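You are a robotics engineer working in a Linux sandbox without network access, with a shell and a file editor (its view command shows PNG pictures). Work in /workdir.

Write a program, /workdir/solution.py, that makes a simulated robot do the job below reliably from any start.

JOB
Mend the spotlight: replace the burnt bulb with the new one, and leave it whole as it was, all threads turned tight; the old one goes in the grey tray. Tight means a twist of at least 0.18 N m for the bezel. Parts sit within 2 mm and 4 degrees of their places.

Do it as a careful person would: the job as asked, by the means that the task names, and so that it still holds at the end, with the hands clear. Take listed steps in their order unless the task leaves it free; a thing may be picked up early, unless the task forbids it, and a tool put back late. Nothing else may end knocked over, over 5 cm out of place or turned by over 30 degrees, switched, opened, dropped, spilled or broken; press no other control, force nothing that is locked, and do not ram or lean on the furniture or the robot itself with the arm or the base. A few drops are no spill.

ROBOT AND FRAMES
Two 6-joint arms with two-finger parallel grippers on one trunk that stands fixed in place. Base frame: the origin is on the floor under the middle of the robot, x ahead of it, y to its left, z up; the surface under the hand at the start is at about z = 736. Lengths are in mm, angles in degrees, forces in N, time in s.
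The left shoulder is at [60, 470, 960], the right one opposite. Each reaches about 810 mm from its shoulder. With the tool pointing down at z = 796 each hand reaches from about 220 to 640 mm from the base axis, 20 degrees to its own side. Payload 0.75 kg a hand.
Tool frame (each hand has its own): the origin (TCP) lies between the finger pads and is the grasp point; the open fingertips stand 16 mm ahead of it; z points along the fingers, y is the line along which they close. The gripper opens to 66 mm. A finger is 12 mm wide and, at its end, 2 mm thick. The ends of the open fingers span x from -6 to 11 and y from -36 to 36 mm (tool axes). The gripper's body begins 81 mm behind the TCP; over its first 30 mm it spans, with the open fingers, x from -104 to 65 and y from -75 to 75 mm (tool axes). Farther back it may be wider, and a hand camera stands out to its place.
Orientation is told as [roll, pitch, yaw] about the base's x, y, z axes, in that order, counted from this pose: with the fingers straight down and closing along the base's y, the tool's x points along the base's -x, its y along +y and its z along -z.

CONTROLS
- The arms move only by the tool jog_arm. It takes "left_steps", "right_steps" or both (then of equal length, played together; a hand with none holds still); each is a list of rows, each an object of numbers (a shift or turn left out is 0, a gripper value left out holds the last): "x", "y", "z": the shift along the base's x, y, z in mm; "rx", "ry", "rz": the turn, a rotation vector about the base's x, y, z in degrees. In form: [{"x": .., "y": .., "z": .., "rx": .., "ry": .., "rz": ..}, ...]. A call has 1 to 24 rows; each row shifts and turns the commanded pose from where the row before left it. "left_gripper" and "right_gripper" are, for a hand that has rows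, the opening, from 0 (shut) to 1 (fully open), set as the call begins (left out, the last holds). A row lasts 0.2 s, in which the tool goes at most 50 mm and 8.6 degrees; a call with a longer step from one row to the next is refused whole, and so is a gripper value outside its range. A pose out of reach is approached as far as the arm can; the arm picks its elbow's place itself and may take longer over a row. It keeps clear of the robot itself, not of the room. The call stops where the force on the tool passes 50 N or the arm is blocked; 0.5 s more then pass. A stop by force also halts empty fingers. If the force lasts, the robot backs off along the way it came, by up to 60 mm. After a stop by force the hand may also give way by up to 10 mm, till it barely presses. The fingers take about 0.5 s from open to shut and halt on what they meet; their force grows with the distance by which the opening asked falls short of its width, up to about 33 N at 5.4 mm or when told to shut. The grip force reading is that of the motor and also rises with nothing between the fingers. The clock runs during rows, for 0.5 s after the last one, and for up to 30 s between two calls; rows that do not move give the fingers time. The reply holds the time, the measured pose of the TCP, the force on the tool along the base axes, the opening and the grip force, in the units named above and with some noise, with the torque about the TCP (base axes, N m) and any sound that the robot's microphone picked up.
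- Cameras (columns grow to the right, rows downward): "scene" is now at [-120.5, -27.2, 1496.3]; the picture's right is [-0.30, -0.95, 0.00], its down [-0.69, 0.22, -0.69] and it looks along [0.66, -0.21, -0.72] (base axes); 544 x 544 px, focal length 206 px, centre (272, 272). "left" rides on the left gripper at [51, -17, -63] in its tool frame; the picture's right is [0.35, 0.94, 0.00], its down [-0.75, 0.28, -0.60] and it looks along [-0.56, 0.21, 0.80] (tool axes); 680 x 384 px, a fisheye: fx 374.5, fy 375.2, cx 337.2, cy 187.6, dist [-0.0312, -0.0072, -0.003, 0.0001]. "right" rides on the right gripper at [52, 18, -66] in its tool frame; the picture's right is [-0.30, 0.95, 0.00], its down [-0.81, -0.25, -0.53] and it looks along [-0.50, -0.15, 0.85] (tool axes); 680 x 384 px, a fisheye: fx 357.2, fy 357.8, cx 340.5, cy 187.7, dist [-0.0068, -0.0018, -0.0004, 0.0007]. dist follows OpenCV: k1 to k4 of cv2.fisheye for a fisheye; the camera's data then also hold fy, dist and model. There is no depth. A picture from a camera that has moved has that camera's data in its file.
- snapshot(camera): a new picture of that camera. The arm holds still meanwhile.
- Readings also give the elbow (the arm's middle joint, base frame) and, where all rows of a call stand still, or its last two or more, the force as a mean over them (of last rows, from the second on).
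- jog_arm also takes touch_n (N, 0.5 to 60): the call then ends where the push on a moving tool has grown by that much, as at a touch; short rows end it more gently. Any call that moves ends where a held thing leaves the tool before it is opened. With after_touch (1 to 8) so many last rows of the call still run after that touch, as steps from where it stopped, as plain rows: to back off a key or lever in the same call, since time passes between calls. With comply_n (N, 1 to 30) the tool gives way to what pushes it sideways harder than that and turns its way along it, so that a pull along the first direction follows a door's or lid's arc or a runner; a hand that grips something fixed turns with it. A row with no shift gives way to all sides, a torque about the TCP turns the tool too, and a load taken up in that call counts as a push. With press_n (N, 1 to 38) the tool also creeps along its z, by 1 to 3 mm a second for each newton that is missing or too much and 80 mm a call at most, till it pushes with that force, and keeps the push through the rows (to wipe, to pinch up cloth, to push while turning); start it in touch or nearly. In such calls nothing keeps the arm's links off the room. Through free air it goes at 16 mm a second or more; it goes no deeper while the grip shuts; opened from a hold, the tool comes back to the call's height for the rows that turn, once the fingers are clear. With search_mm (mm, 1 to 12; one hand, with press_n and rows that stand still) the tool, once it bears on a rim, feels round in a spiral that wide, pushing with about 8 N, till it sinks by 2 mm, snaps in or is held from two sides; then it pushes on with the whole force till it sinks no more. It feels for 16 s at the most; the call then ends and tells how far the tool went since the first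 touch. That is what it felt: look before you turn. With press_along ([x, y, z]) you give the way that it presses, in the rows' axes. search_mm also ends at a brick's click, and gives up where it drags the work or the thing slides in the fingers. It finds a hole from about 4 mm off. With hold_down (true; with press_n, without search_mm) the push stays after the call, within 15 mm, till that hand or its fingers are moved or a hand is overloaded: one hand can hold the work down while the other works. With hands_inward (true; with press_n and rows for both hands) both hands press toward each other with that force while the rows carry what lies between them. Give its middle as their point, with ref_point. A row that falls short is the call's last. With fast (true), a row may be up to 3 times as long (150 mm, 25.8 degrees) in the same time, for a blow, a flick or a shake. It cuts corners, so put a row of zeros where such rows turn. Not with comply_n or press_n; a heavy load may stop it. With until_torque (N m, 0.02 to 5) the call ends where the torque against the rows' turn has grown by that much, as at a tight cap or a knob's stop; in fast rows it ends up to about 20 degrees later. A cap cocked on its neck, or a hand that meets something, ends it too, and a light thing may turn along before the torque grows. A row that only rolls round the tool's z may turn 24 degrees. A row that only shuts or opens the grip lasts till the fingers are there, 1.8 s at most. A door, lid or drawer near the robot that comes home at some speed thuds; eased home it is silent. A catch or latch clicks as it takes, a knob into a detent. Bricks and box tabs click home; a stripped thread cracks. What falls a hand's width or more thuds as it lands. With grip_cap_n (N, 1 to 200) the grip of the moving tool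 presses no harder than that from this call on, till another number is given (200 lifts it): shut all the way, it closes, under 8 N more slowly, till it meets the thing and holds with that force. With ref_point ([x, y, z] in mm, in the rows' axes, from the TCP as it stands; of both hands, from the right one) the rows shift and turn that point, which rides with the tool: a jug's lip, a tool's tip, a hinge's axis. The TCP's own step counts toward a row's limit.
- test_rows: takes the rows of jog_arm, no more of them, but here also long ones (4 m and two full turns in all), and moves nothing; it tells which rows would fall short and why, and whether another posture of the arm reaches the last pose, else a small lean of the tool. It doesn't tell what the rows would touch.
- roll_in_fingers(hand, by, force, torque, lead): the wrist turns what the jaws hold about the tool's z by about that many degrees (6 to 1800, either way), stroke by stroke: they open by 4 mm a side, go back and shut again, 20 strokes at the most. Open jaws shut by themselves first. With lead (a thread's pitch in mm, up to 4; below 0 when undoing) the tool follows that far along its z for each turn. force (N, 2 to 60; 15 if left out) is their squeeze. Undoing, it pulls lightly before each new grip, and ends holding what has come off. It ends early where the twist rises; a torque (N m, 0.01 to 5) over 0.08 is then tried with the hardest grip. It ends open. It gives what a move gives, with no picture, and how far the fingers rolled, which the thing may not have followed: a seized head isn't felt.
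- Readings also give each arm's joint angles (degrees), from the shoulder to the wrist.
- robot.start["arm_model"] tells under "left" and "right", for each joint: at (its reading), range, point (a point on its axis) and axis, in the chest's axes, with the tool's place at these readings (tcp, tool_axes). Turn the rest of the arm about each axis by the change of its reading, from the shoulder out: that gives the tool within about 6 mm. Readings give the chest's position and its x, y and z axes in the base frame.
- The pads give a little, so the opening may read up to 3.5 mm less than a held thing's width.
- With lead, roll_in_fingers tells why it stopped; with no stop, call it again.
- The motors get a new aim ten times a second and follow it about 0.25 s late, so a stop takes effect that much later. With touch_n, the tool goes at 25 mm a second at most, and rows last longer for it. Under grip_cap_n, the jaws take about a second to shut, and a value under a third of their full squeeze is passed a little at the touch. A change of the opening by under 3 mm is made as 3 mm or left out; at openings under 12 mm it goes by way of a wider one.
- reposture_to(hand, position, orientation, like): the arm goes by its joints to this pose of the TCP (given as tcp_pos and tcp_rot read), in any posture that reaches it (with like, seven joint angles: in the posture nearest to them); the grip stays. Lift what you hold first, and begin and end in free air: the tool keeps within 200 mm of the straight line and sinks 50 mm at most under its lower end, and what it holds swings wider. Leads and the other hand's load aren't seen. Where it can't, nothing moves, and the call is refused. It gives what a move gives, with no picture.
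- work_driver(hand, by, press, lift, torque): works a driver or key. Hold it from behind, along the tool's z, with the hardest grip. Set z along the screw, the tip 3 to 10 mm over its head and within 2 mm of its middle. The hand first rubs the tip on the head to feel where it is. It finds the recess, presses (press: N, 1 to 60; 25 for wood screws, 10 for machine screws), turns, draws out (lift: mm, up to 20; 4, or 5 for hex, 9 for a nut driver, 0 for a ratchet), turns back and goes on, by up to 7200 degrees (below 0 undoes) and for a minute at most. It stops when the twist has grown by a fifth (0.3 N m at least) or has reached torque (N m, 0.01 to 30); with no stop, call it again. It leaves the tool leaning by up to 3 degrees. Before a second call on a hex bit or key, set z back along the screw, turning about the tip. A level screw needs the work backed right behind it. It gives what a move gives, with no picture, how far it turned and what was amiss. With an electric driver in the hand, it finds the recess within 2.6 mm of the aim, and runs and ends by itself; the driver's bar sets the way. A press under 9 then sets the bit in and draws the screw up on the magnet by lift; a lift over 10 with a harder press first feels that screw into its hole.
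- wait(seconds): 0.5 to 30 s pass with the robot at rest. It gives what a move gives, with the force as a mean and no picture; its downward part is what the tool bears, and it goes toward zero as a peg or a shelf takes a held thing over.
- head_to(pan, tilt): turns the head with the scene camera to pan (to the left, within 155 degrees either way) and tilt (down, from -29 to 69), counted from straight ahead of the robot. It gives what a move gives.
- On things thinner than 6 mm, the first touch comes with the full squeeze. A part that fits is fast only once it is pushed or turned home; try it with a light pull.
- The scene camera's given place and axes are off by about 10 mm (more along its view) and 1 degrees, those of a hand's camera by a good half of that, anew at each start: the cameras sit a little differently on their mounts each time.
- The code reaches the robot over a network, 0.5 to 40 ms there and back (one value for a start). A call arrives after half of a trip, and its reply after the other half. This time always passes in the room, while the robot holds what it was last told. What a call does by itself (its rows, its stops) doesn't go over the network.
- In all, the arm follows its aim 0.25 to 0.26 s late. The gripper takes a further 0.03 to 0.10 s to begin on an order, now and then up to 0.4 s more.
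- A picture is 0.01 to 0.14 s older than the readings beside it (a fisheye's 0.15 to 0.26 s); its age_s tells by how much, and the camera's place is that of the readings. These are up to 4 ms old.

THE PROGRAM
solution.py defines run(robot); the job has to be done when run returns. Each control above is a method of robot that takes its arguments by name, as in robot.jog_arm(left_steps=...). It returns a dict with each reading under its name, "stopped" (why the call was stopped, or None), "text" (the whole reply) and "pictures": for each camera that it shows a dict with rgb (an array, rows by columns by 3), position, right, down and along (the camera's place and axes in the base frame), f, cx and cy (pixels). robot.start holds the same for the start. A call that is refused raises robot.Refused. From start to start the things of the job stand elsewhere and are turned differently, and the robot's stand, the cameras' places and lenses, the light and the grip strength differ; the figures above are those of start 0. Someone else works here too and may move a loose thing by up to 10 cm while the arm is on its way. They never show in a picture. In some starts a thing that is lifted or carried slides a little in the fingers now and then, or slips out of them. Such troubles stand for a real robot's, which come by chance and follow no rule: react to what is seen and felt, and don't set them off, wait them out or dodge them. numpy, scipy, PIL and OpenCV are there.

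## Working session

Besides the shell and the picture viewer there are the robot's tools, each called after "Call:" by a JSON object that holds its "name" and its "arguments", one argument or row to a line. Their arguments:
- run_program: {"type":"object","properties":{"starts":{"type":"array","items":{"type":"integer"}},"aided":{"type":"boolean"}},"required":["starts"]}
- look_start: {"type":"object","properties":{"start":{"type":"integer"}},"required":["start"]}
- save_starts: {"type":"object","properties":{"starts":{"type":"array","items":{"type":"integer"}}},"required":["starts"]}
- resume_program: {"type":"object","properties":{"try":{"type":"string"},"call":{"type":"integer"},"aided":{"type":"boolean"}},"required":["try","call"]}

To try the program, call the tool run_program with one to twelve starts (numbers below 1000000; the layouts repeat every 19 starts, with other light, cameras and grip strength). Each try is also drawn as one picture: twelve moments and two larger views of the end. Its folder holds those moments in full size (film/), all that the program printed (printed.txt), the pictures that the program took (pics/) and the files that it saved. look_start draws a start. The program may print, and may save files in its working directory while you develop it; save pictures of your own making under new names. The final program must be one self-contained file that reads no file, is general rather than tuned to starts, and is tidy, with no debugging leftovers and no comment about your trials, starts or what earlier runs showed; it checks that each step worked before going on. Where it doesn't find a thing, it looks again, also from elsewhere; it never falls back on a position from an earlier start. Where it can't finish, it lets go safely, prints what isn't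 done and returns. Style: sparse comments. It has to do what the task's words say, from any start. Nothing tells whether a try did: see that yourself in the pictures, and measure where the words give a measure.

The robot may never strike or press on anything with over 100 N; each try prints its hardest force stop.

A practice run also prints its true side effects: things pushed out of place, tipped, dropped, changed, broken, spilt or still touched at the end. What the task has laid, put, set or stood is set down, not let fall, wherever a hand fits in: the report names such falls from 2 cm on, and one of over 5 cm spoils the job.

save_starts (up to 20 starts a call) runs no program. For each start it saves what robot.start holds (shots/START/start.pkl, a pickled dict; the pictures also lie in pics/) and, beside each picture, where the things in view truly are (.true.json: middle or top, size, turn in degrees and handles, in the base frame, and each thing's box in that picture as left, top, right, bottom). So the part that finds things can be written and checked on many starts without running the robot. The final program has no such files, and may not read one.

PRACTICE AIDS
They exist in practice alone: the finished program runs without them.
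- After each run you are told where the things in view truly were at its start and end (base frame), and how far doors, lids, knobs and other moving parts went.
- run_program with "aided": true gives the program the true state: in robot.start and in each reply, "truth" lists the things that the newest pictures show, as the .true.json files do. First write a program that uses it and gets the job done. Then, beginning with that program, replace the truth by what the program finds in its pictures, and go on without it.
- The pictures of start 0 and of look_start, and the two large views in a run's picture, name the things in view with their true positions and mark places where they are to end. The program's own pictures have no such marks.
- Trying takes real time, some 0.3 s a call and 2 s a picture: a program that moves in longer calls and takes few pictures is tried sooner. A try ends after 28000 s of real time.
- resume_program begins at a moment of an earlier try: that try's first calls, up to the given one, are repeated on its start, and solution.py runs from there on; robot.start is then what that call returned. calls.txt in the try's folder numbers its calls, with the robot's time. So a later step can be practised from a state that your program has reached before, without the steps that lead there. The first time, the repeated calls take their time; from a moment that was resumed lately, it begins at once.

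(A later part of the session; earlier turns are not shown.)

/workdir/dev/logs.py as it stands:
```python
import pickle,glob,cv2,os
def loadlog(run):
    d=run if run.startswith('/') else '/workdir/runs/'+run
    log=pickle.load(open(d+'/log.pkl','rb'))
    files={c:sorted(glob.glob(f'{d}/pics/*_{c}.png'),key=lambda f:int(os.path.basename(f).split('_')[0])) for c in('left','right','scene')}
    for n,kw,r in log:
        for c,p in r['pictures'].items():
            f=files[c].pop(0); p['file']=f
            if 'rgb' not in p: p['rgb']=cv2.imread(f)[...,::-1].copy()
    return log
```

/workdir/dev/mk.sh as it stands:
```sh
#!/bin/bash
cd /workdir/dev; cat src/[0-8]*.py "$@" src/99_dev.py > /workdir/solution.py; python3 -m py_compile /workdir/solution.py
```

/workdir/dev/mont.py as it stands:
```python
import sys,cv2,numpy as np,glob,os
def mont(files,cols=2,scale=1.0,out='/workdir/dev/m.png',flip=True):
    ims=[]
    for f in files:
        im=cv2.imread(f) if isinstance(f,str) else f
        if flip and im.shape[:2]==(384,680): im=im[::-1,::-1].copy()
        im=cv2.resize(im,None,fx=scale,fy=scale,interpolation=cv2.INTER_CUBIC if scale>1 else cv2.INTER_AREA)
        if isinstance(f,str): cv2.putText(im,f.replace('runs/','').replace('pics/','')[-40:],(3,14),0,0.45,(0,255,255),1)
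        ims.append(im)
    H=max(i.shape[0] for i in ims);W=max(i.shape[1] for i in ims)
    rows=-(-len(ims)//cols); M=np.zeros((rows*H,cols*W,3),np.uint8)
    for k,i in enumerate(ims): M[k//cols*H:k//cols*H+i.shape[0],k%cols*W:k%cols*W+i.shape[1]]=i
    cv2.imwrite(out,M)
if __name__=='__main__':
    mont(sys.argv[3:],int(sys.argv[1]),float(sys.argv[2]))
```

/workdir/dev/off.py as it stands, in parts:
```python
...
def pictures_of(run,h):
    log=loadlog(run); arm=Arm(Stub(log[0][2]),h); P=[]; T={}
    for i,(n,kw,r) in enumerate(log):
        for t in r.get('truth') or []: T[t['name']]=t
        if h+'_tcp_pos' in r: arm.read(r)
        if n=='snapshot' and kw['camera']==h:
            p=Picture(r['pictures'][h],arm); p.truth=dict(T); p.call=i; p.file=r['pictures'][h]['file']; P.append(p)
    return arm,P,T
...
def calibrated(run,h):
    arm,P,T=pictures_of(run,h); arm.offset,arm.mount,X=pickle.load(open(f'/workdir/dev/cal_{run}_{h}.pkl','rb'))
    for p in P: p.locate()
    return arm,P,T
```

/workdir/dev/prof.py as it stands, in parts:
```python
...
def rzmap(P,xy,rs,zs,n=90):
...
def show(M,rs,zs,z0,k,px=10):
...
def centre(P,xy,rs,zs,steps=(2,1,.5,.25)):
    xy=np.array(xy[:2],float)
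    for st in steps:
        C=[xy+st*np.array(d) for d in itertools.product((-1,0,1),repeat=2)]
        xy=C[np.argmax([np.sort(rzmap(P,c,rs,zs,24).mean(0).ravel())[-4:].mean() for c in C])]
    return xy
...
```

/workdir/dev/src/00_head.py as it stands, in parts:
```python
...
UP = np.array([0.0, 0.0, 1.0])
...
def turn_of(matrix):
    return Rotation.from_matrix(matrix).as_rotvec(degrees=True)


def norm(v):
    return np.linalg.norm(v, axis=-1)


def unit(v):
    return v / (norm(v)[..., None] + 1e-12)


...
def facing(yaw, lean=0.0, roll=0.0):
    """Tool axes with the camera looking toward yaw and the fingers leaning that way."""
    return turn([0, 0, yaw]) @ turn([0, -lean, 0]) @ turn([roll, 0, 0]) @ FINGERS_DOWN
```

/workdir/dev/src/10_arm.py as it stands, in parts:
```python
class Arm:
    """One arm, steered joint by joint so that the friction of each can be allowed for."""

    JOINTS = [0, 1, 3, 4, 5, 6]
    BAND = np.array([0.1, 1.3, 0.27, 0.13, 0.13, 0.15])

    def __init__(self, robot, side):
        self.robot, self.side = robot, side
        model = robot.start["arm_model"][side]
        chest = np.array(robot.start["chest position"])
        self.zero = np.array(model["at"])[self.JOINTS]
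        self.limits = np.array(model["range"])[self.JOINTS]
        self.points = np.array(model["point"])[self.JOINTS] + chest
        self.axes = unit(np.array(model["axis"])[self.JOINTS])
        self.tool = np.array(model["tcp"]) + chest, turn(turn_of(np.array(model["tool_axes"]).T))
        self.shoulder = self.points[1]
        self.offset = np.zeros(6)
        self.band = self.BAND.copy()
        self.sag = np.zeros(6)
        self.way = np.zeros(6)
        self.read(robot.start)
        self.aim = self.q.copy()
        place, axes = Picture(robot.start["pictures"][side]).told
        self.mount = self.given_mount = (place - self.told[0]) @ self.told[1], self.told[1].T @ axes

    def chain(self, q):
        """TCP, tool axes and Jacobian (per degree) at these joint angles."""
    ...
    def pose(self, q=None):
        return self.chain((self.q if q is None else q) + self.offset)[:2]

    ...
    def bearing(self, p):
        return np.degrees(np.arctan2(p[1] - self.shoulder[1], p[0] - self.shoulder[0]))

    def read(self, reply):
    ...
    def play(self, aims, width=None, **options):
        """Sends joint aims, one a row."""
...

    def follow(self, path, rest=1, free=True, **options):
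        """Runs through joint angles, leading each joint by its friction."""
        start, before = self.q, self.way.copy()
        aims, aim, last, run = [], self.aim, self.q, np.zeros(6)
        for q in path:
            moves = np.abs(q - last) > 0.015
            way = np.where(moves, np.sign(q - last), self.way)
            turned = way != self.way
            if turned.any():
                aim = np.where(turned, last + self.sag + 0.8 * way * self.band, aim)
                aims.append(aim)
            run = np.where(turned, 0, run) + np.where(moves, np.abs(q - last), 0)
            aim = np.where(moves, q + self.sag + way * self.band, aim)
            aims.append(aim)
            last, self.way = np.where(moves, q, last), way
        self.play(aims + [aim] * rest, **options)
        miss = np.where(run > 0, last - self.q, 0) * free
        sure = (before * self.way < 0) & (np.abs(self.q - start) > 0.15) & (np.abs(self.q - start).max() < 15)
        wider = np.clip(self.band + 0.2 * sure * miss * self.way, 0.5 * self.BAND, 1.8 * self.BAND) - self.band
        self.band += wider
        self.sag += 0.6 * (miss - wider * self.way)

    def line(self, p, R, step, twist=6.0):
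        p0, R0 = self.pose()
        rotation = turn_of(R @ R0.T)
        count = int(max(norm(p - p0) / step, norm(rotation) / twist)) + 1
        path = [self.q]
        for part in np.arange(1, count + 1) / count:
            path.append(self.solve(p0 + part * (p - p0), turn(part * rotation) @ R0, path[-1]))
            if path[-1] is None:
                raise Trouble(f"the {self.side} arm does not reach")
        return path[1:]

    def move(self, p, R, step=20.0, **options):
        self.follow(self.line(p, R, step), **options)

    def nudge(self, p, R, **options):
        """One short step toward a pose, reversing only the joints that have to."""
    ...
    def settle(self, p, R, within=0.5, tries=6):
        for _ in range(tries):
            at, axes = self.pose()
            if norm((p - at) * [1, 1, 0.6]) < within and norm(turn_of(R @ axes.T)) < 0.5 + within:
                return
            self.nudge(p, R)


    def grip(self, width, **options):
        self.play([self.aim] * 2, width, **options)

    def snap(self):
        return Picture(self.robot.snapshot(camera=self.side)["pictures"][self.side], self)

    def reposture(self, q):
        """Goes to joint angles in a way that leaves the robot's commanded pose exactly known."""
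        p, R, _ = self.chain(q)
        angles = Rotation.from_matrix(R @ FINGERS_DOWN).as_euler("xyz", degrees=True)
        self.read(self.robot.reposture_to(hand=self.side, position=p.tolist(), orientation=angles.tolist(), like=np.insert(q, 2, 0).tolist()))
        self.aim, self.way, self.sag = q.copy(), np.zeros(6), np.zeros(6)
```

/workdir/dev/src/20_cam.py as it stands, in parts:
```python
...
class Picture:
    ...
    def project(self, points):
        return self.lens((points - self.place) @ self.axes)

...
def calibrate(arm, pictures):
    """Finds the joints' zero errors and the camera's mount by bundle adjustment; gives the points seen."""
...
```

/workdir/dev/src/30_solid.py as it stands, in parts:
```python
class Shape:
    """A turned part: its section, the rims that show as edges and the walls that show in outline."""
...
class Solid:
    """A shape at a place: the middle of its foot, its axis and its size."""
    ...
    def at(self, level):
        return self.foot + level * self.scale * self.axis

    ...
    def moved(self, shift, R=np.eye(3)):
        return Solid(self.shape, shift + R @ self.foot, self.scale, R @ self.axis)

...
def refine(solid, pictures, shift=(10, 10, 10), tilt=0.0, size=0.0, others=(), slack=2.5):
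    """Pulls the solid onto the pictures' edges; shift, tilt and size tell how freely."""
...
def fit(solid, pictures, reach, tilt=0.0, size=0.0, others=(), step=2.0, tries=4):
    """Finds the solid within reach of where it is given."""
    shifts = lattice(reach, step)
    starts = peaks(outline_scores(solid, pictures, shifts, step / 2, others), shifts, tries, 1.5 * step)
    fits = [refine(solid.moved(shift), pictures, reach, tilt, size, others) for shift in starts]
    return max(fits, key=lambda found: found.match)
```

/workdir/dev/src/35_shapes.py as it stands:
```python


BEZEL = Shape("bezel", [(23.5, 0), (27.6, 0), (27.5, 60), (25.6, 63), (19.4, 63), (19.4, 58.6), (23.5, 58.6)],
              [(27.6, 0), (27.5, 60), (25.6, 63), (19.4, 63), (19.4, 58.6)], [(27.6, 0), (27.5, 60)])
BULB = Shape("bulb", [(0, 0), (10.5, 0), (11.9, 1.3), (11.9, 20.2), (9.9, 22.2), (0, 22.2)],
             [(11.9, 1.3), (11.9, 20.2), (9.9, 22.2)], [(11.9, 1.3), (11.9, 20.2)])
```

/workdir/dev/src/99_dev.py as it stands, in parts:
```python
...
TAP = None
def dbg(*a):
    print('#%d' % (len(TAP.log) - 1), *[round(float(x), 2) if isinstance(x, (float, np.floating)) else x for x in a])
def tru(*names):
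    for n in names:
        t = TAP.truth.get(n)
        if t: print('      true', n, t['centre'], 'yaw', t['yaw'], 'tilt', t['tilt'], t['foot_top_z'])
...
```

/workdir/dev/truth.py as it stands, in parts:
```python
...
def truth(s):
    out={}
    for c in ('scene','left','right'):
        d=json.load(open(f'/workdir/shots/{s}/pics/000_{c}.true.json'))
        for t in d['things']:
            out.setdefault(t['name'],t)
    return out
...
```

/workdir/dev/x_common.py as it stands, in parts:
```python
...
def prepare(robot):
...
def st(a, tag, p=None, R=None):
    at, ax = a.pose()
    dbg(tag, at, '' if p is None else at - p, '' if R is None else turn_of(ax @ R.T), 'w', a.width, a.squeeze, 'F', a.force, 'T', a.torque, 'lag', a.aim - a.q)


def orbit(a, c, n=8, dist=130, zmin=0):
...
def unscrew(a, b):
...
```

View /workdir/dev/m.png

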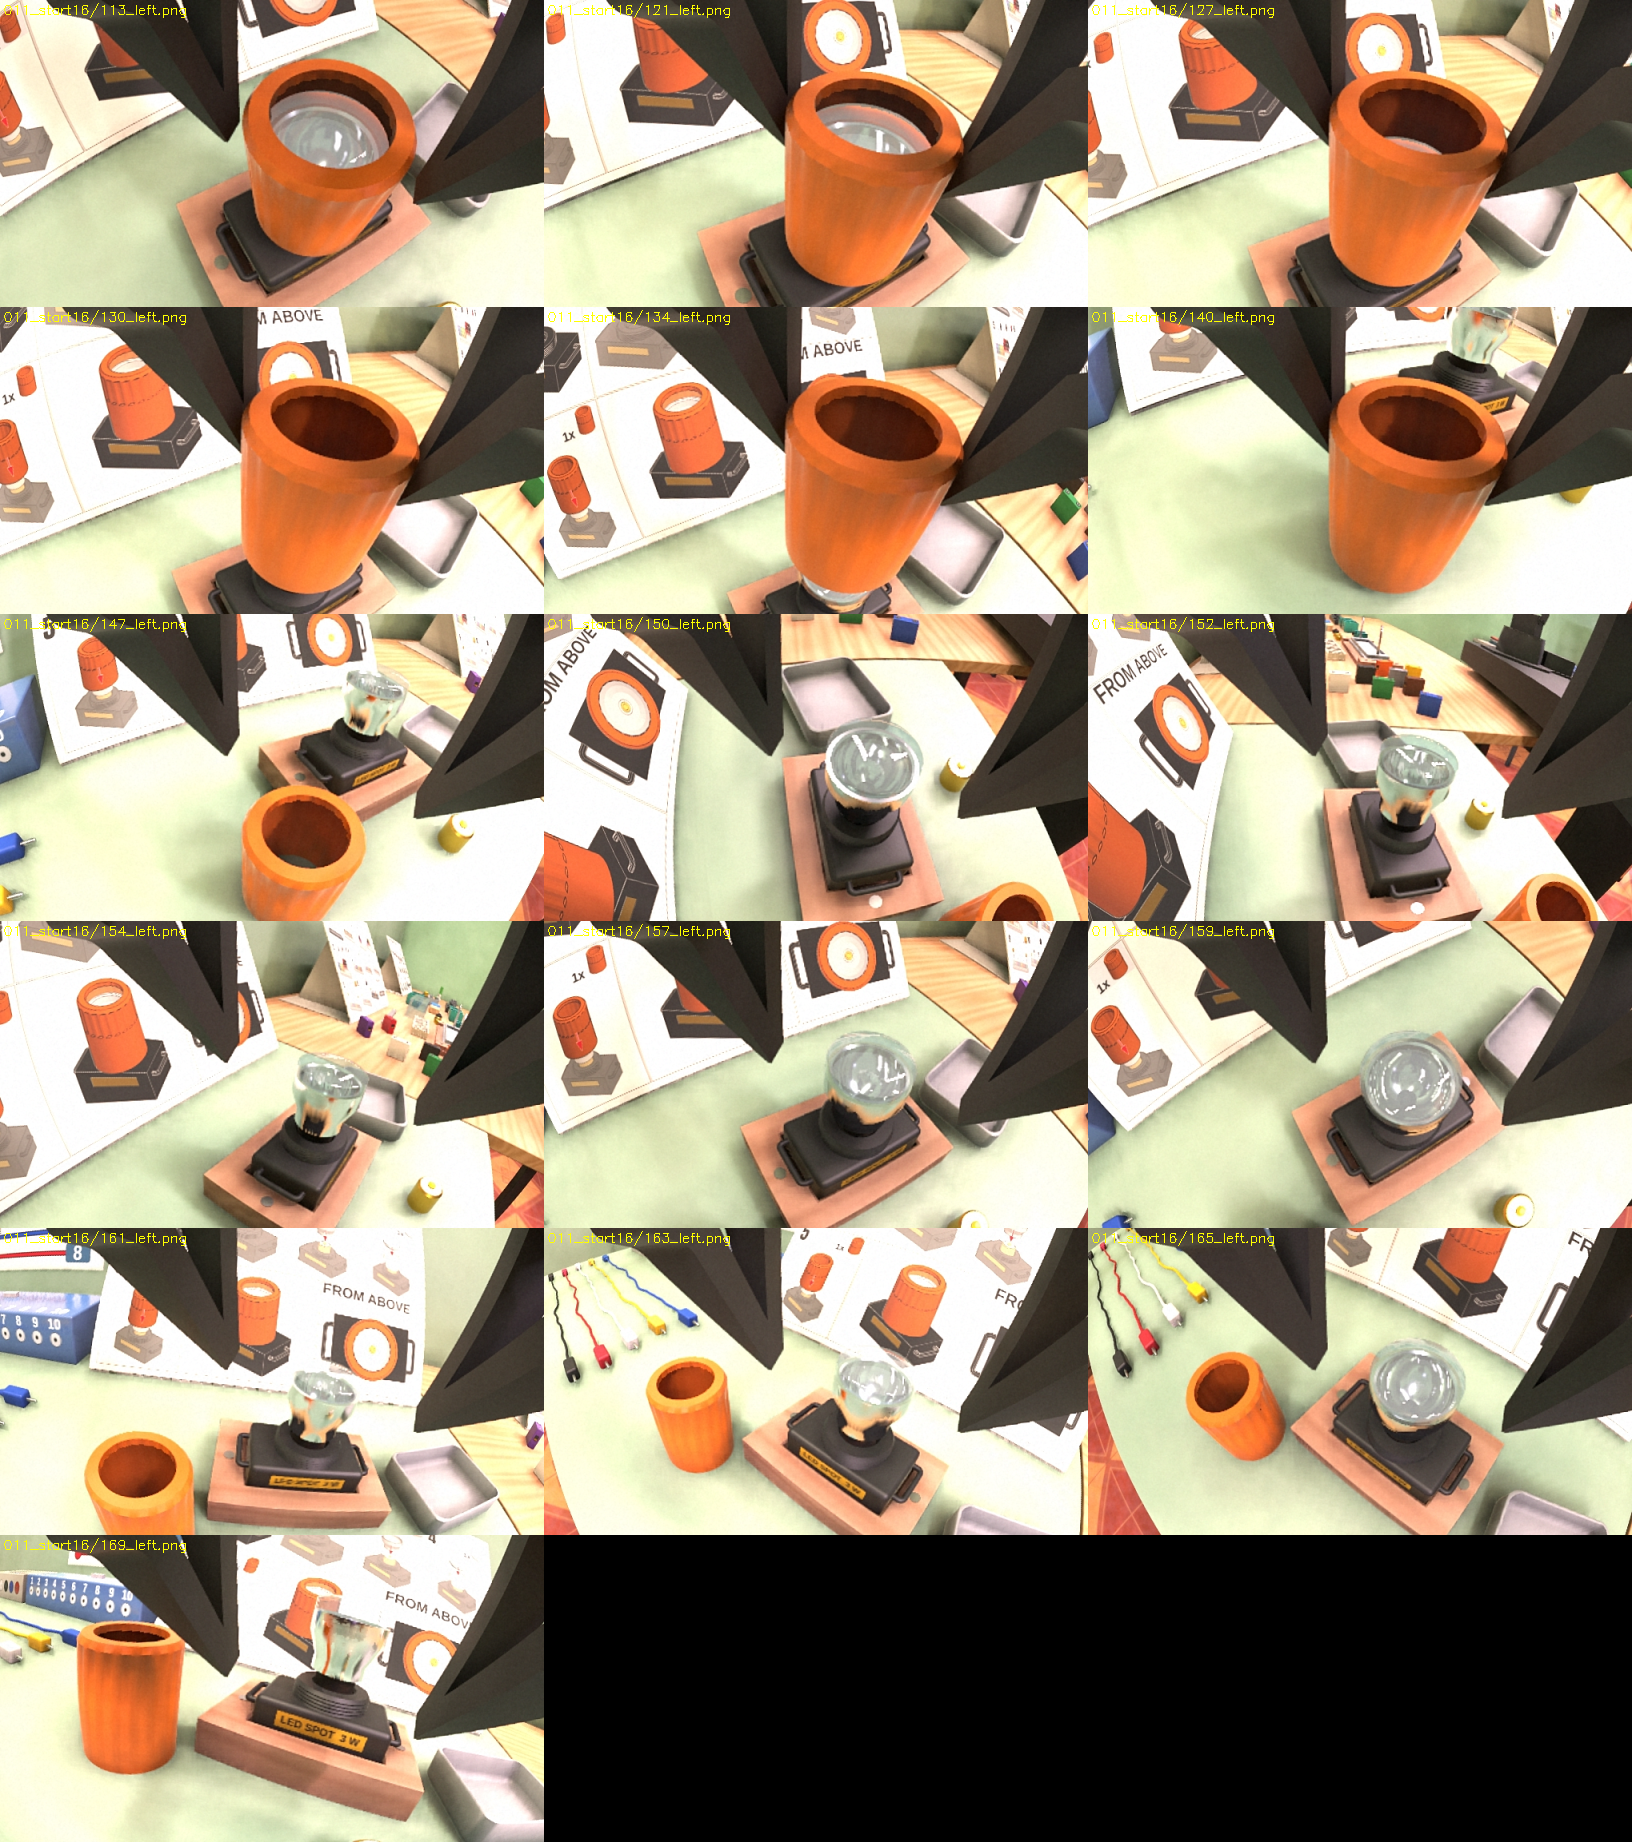

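```bash
cd /workdir/dev; cat >> off.py <<'EOF'
def load(run,n=11):
    import os
    log=pickle.load(open(f'/workdir/runs/{run}/log.pkl','rb')); h=[kw['camera'] for nm,kw,r in log if nm=='snapshot' and kw['camera']!='scene'][0]
    f=f'/workdir/dev/cal_{run}_{h}.pkl'
    if not os.path.exists(f):
        arm,P,T=pictures_of(run,h); X=calibrate(arm,P[:n]); pickle.dump((arm.offset,arm.mount,X),open(f,'wb'))
    return calibrated(run,h)
def crop(p,c,half,size=400,gamma=1):
    u=p.project(c); z=size/2/(half*p.focal[0]/norm(c-p.place)); up=unit(p.project(c+UP)-u); Rm=np.array([[-up[1],up[0]],[-up[0],-up[1]]])*z
    im=cv2.warpAffine(p.rgb[...,::-1],np.c_[Rm,size/2-Rm@u],(size,size),flags=cv2.INTER_CUBIC); im=(255*(im/255.)**gamma).astype(np.uint8)
    cv2.putText(im,str(p.call),(3,14),0,.45,(255,0,0)); return im
EOF
cat > t2.py <<'EOF'
from off import *
arm,P,T=load('011_start16')
c=np.array([459.5,122.4,776.8+33])
mont([crop(p,c,45,500,1.3) for p in P[-10:] if p.call!=P[-5].call],3)
EOF
python3 t2.py
```

```text
fingers [ 0.21  3.31 -1.88  0.31 -0.02 -0.49] 0.79 0.5
calib [ 0.    0.61 -0.18  2.27  1.15  0.04  0.02  3.72 -1.81  0.4   0.09 -0.31] sd [0.14 0.1  0.03 0.06 0.21 0.15 0.29 0.21] 1223 997.0 0.33
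```

View /workdir/dev/m.png

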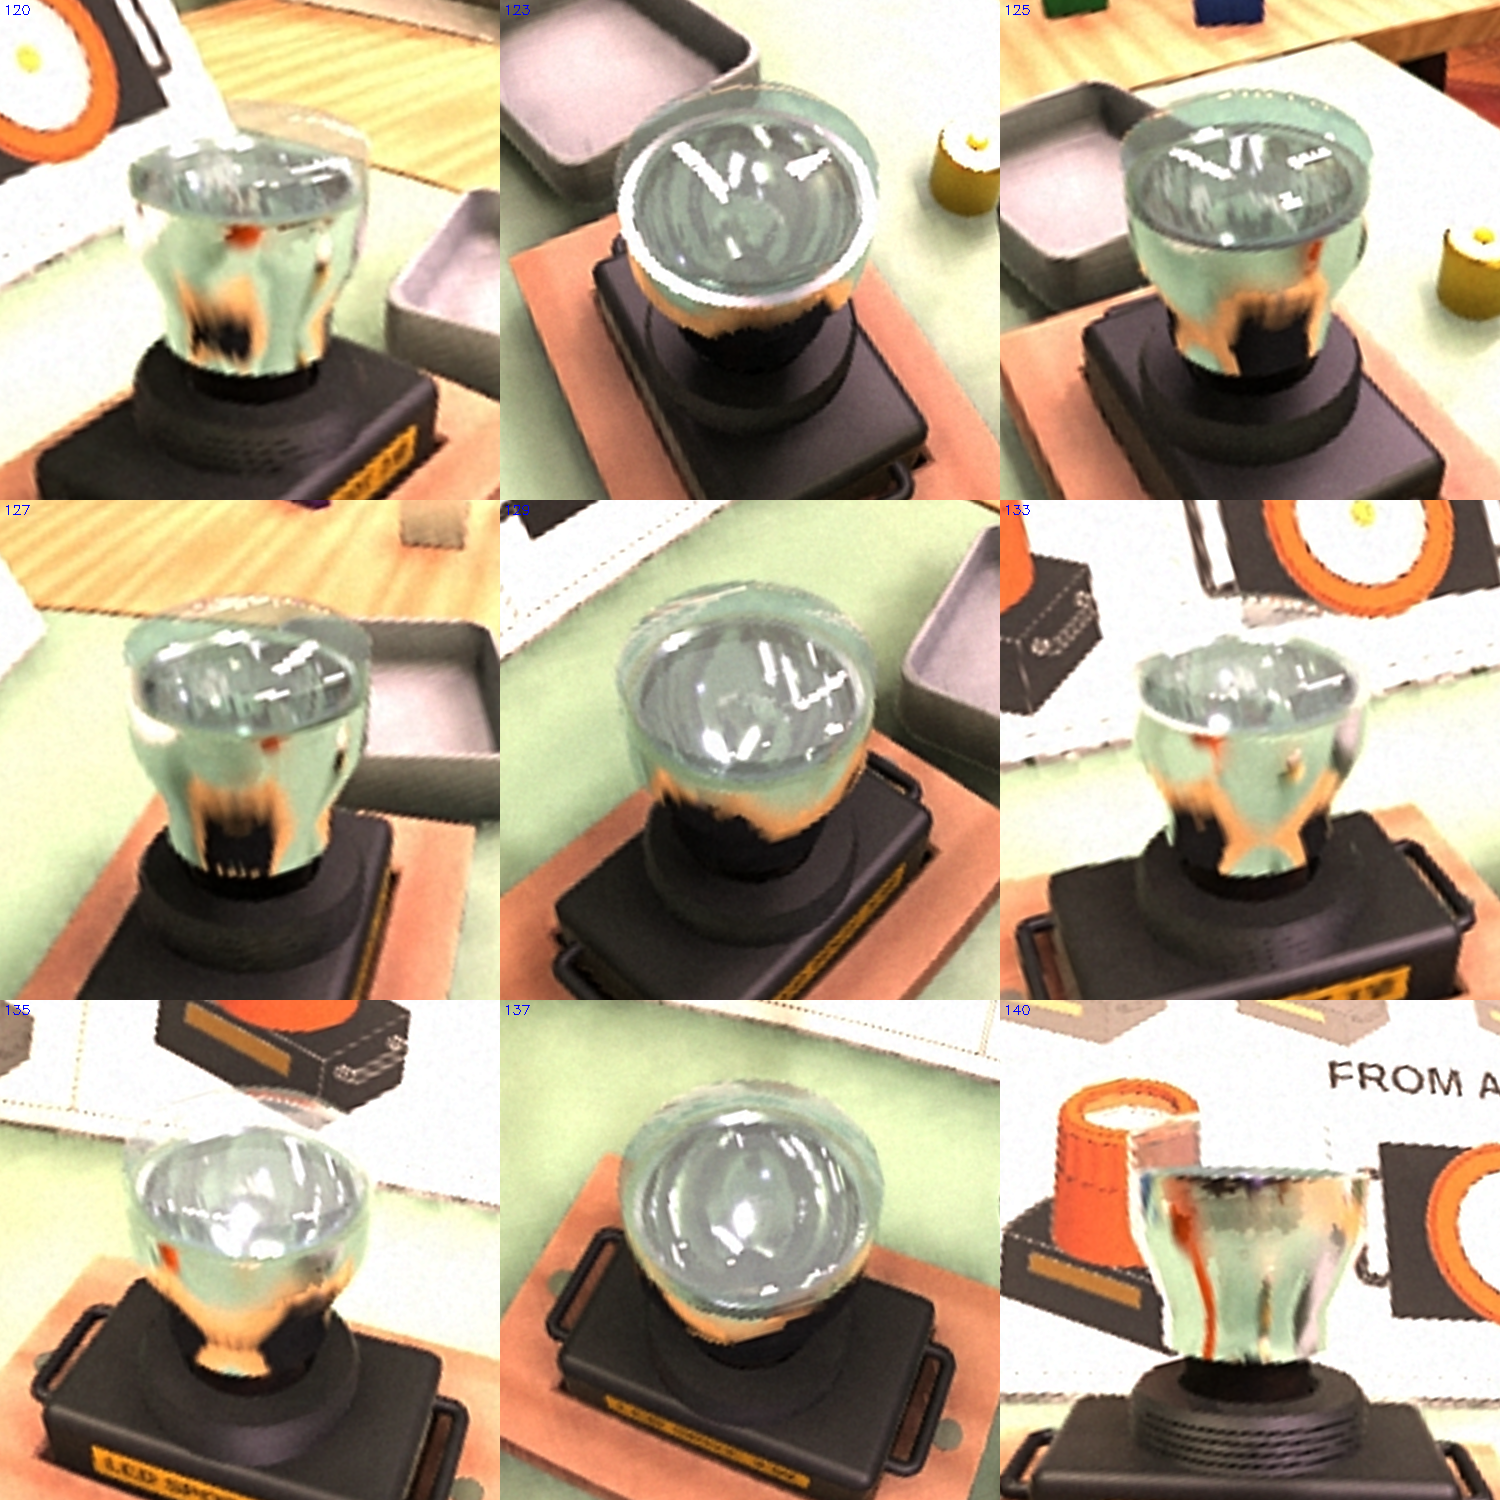

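```bash
cd /workdir/dev; cat > t2.py <<'EOF'
from prof import *
arm,P,T=load('011_start16'); k=.965
Q=P[-10:]; f=776.8
xy=centre(Q,[459.5,122.4],np.arange(14,24,.5),np.arange(f+44,f+52,.5)); print(xy)
rs=np.arange(1,28,.3);zs=np.arange(f-4,f+64,.3)
cv2.imwrite('m.png',show(rzmap(Q,xy,rs,zs,48),rs,zs,f,k,13))
EOF
python3 t2.py
```

```text
[460.   122.65]
```

View /workdir/dev/m.png

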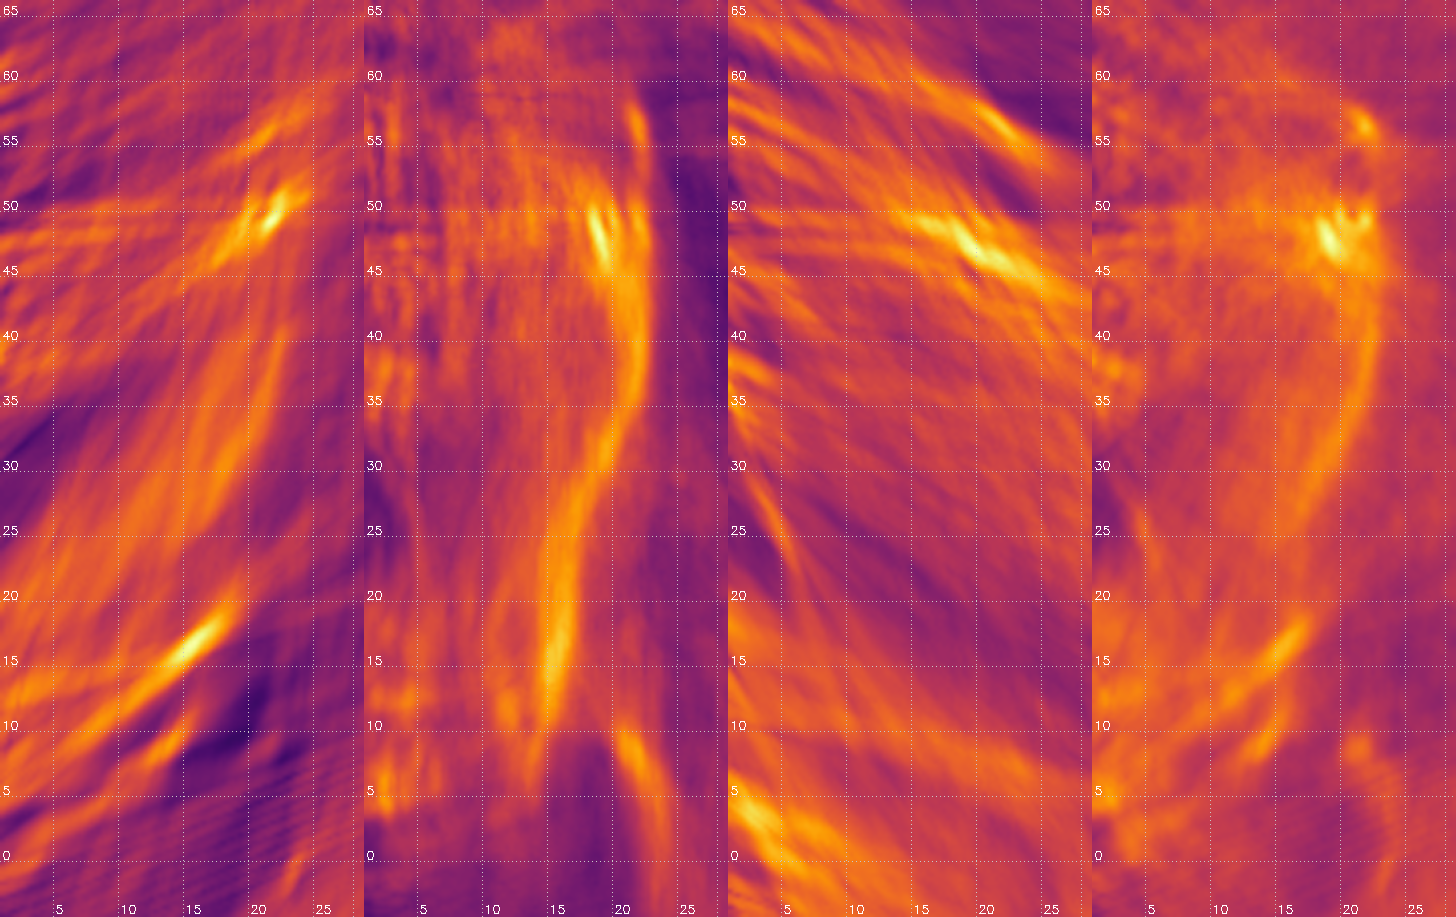

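```bash
cd /workdir/dev; python3 - <<'EOF'
s=open('src/10_arm.py').read()
s=s.replace("BAND = np.array([0.1, 1.3, 0.27, 0.13, 0.13, 0.15])","BAND = np.array([0.1, 1.25, 0.33, 0.15, 0.18, 0.2])")
a=s.index("    def follow("); b=s.index("    def line(")
s=s[:a]+'''    def load(self, q):
        p, R, _ = self.chain(q)
        return np.array([1, (200 + norm((p - 200 * R[:, 2] - self.shoulder)[:2])) / 700, 1, 1, 1, 1])

    def lead(self, q, way):
        return (self.sag + way * self.band) * self.load(q)

    def follow(self, path, rest=1, free=True, **options):
        """Runs through joint angles, leading each joint by its sag and friction, and learns these in free air."""
        start, aims, aim, last, run = self.q, [], self.aim, self.q, np.zeros(6)
        for q in path:
            moves = np.abs(q - last) > 0.015
            way = np.where(moves, np.sign(q - last), self.way)
            turned = way != self.way
            if turned.any():
                aim = np.where(turned, last + self.lead(last, 0.8 * way), aim)
                aims.append(aim)
            run = np.where(turned, 0, run) + np.where(moves, np.abs(q - last), 0)
            aim = np.where(moves, q + self.lead(q, way), aim)
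            aims.append(aim)
            last, self.way = np.where(moves, q, last), way
        self.play(aims + [aim] * rest, **options)
        if free:
            miss = np.where(run > 0, last - self.q, 0) / self.load(last)
            miss *= np.clip(0.3 + np.abs(miss), 0, 0.9)
            wider = np.clip(self.band + 0.4 * miss * self.way, 0.5 * self.BAND, 1.8 * self.BAND) - self.band
            self.band += wider
            self.sag += miss - wider * self.way

'''+s[b:]
s=s.replace("self.sag = np.zeros(6)\n","self.sag = np.array([0, -1.2, 0, 0, 0, 0.0])\n").replace("self.aim, self.way, self.sag = q.copy(), np.zeros(6), np.zeros(6)","self.aim, self.way = q.copy(), np.zeros(6)")
open('src/10_arm.py','w').write(s)
open('src/35_shapes.py','a').write('''REFLECTOR = Shape("reflector", [(13, 0), (16, 0), (16, 7), (22, 21), (22, 32), (19.3, 32), (19.3, 24), (5, 8), (13, 6)],
                  [(16, 0), (22, 32), (19.3, 32), (22, 39.4)], [(16, 0), (16, 7), (16, 7), (22, 21), (22, 21), (22, 39.4)])
''')
EOF
cat > x3.py <<'EOF'


def run(robot):
    a, P, b = prepare(robot); k = b.scale; shift = b.foot - np.r_[TAP.truth['bezel']['centre'][:2], TAP.truth['bezel']['foot_top_z'][0]]
    T = lambda n: np.r_[TAP.truth[n]['centre'][:2], TAP.truth[n]['foot_top_z'][0]] + shift
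    b, c = unscrew(a, b); table = b.foot[2] - 38.1 * k; H = b.foot[2] + 140
    def look(s, tilt=0):
        a.play([a.aim] * 2); f = refine(s, [a.snap()], (3, 3, 3 if tilt else .1), tilt=tilt); dbg('look', s.shape.name, f.foot, f.foot - s.foot, f.axis[:2] * 57.3, f.match); return f
    def pick(s, level, lean=12):
        R = facing(a.bearing(s.foot), lean); p = s.at(level) - 3 * R[:, 0]
        a.move(np.r_[p[:2], H], R); a.move(p + 35 * UP, R, step=10); look(s); a.settle(p + 33 * UP, R); a.move(p, R, step=5); a.settle(p, R); st(a, 'at', p, R); look(s)
        a.grip(0); a.grip(0); st(a, 'shut', p, R); at, ax = a.pose(); h = s.moved(-ax.T @ at, ax.T)
        for dz in (4, 12): a.move(p + dz * UP, R, step=3); st(a, 'up', p + dz * UP, R)
        a.move(np.r_[p[:2], H], R, step=8); look(h.moved(*a.pose()), 5)
        return h
    def place(h, foot, enter, name, lean=12, vis=True):
        R = facing(a.bearing(foot), lean); p = foot - R @ h.foot
        a.move(np.r_[p[:2], H], R); a.move(p + (enter + 12) * UP, R, step=10)
        f = look(h.moved(*a.pose()), 3); at, ax = a.pose()
        if vis: h = f.moved(-ax.T @ at, ax.T); p = foot - R @ h.foot
        for dz in (enter + 8, enter + 5, enter + 2, enter, enter - 2, enter - 4):
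            if dz < 0: break
            a.nudge(p + dz * UP, R, free=dz > enter); st(a, 'creep', p + dz * UP, R)
            if dz == enter + 2: a.settle(p + dz * UP, R)
        if enter > 15: a.move(p + 4 * UP, R, step=4, free=False); st(a, 'in', p, R)
        for dz in (0, -3): a.move(p + dz * UP, R, step=2, free=False); st(a, 'seat', p, R)
        look(h.moved(*a.pose()), 3); tru(*name)
        a.grip(min(66, a.width + 14)); st(a, 'open', p, R); a.move(p + 30 * UP, R, step=5); a.grip(66); look(Solid(h.shape, foot, k)); tru(*name); a.move(np.r_[p[:2], H], R)
    s1, s2 = np.array([385, 205, table]), np.array([445, 275, table]); foot = b.foot
    place(pick(c, 58), s1, 0, ['bezel'])
    place(pick(Solid(REFLECTOR, b.at(17.5), k), 38), s2, 0, ['reflector', 'lens'], vis=False)
    orbit(a, s2 + 20 * UP, dist=130, zmin=H - 60); orbit(a, b.at(10), dist=120, zmin=H - 70)
    place(pick(Solid(BULB, b.at(1.5), k), 26), T('scrap tray') + 4 * UP, 0, ['burnt bulb'], vis=False)
    orbit(a, b.at(10), dist=120, zmin=H - 70)
    n = fit(Solid(BULB, T('new bulb'), k), orbit(a, T('new bulb') + 10 * UP, 4, dist=130, zmin=H - 70), (4, 4, 3)); dbg('new', n.foot, n.match)
    place(pick(n, 25), b.at(1.5), 8.5 * k, ['new bulb', 'lamp body'])
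    place(pick(Solid(REFLECTOR, T('reflector'), k), 38), b.at(17.5), 6 * k, ['reflector', 'lens'], vis=False)
    place(pick(Solid(BEZEL, T('bezel'), k), 58), b.at(5.5), 52 * k, ['bezel', 'reflector', 'lens'])
    out = a.bearing(b.foot); R = facing(out); p = b.at(63.5)
    a.move(p + 30 * UP, R); a.settle(p + 25 * UP, R); a.move(p, R, step=5); c = look(c)
    for i in range(11):
        R0, R1 = facing(out + 85), facing(out - 85)
        a.move(p, R0); a.settle(p, R0, 0.8); a.grip(0)
        try: a.move(p - 3 * UP, R1, free=False, until_torque=0.3)
        except Trouble as e: dbg(e)
        st(a, 'turn', p, R1); short = norm(turn_of(a.pose()[1] @ R1.T))
        if short > 5: a.aim = a.q.copy()
        a.grip(66); st(a, 'open'); a.move(p, R); c = look(c, 1); tru('bezel', 'lens', 'reflector'); p = c.at(58)
        if short > 150: break
    a.move(p + 70 * UP, R)
EOF
./mk.sh x_common.py x3.py
```

```text
(no output)
```

Call:
{"name": "run_program", "arguments": {
  "starts": [16],
  "aided": true
}}

```text
start 16: the program crashed; ended at 406 s after 238 calls; force stops 0; side effects: sl led old is still touched; picture: runs/012_start16/film.png
truly, at the start (base frame, mm): new bulb middle [381.0, 80.0, 756.0], turned -139.0 degrees; reflector middle [467.0, 129.0, 813.0], turned -80.0 degrees; lens middle [467.0, 129.0, 831.0], turned -80.0 degrees; bezel middle [467.0, 129.0, 811.0], turned -80.0 degrees; grey tray top [480.0, -5.0, 748.0], turned -68.0 degrees; terminal block middle [380.0, -157.0, 761.0], turned -103.0 degrees; scrap tray middle [480.0, -5.0, 756.0], turned -68.0 degrees; terminal block middle [451.0, -205.0, 761.0], turned -90.0 degrees; terminal block middle [390.0, -241.0, 761.0], turned -80.0 degrees; terminal block middle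 [416.0, -284.0, 761.0], turned -90.0 degrees; terminal block middle [523.0, -210.0, 761.0], turned -81.0 degrees; lamp body middle [467.0, 129.0, 771.0], turned -80.0 degrees; terminal block middle [477.0, -274.0, 761.0], turned -80.0 degrees; terminal block middle [376.0, -337.0, 761.0], turned -95.0 degrees; terminal block middle [436.0, -344.0, 761.0], turned -56.0 degrees; black plug middle [296.0, 369.0, 751.0], turned -80.0 degrees
truly, at the end (base frame, mm): new bulb middle [381.0, 80.0, 756.0], turned -139.0 degrees; reflector middle [450.0, 283.0, 759.0], turned -65.0 degrees; lens middle [450.0, 283.0, 777.0], turned -65.0 degrees; bezel middle [358.0, 247.0, 774.0], turned 27.0 degrees; burnt bulb middle [464.0, 130.0, 906.0], turned -79.0 degrees; grey tray top [480.0, -5.0, 748.0], turned -68.0 degrees; lamp body middle [467.0, 129.0, 771.0], turned -80.0 degrees; scrap tray middle [480.0, -5.0, 756.0], turned -68.0 degrees; lamp leaflet middle [678.0, 191.0, 872.0], turned -76.0 degrees; terminal block middle [376.0, -337.0, 761.0], turned -95.0 degrees; terminal block middle [436.0, -344.0, 761.0], turned -56.0 degrees; terminal block middle [416.0, -284.0, 761.0], turned -90.0 degrees; blue plug middle [453.0, 398.0, 751.0], turned -80.0 degrees; red plug middle [336.0, 371.0, 751.0], turned -80.0 degrees; white plug middle [374.0, 389.0, 751.0], turned -80.0 degrees; terminal block middle [390.0, -241.0, 761.0], turned -80.0 degrees
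.4   9.8   3.5] T [-0.15 -0.11  0.  ] lag [-0.23 -0.17 -0.89 -0.25  0.2   0.05]
#231 look bulb [458.85 123.06 780.23] [-0.84  1.01 -0.  ] [ 0. -0.] 0.61
#233 shut [462.42 120.35 806.18] [0.52 0.22 0.34] [0.37 0.36 0.28] w 21.6 33.3 F [-3.9  3.6  3.6] T [0.2  0.4  0.03] lag [-0.28 -0.14 -0.92  0.31  0.21 -0.66]
#234 up [462.46 119.11 809.67] [ 0.56 -1.01 -0.18] [-0.04  0.12 -0.06] w 21.6 32.9 F [ 15.1 -13.3  -6.3] T [ 0.22  0.12 -0.03] lag [-0.01 -2.6  -0.23  0.11 -0.23 -0.34]
#235 up [461.14 121.15 817.49] [-0.76  1.03 -0.35] [ 0.18  0.07 -0.07] w 21.6 33.1 F [ 15.6 -13.1  -6. ] T [0.12 0.26 0.02] lag [-0.02 -2.41 -0.57 -0.07  0.2   0.05]
#238 look bulb [457.11 123.31 892.19] [-0.82  1.5   0.15] [-0.22  0.06] 0.69
Traceback (most recent call last):
  File "solution.py", line 727, in run
    try: _run(TAP)
         ~~~~^^^^^
  File "solution.py", line 680, in run
    place(pick(Solid(BULB, b.at(1.5), k), 26), T('scrap tray') + 4 * UP, 0, ['burnt bulb'], vis=False)
    ~~~~~^^^^^^^^^^^^^^^^^^^^^^^^^^^^^^^^^^^^^^^^^^^^^^^^^^^^^^^^^^^^^^^^^^^^^^^^^^^^^^^^^^^^^^^^^^^^^
  File "solution.py", line 665, in place
    a.move(np.r_[p[:2], H], R); a.move(p + (enter + 12) * UP, R, step=10)
    ~~~~~~^^^^^^^^^^^^^^^^^^^^
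  File "solution.py", line 187, in move
    self.follow(self.line(p, R, step), **options)
                ~~~~~~~~~^^^^^^^^^^^^
  File "solution.py", line 183, in line
    raise Trouble(f"the {self.side} arm does not reach")
<run_path>.Trouble: the left arm does not reach

cpu 7
Traceback (most recent call last):
  File "solution.py", line 727, in run
    try: _run(TAP)
         ~~~~^^^^^
  File "solution.py", line 680, in run
    place(pick(Solid(BULB, b.at(1.5), k), 26), T('scrap tray') + 4 * UP, 0, ['burnt bulb'], vis=False)
    ~~~~~^^^^^^^^^^^^^^^^^^^^^^^^^^^^^^^^^^^^^^^^^^^^^^^^^^^^^^^^^^^^^^^^^^^^^^^^^^^^^^^^^^^^^^^^^^^^^
  File "solution.py", line 665, in place
    a.move(np.r_[p[:2], H], R); a.move(p + (enter + 12) * UP, R, step=10)
    ~~~~~~^^^^^^^^^^^^^^^^^^^^
  File "solution.py", line 187, in move
    self.follow(self.line(p, R, step), **options)
                ~~~~~~~~~^^^^^^^^^^^^
  File "solution.py", line 183, in line
    raise Trouble(f"the {self.side} arm does not reach")
<run_path>.Trouble: the left arm does not reach
```

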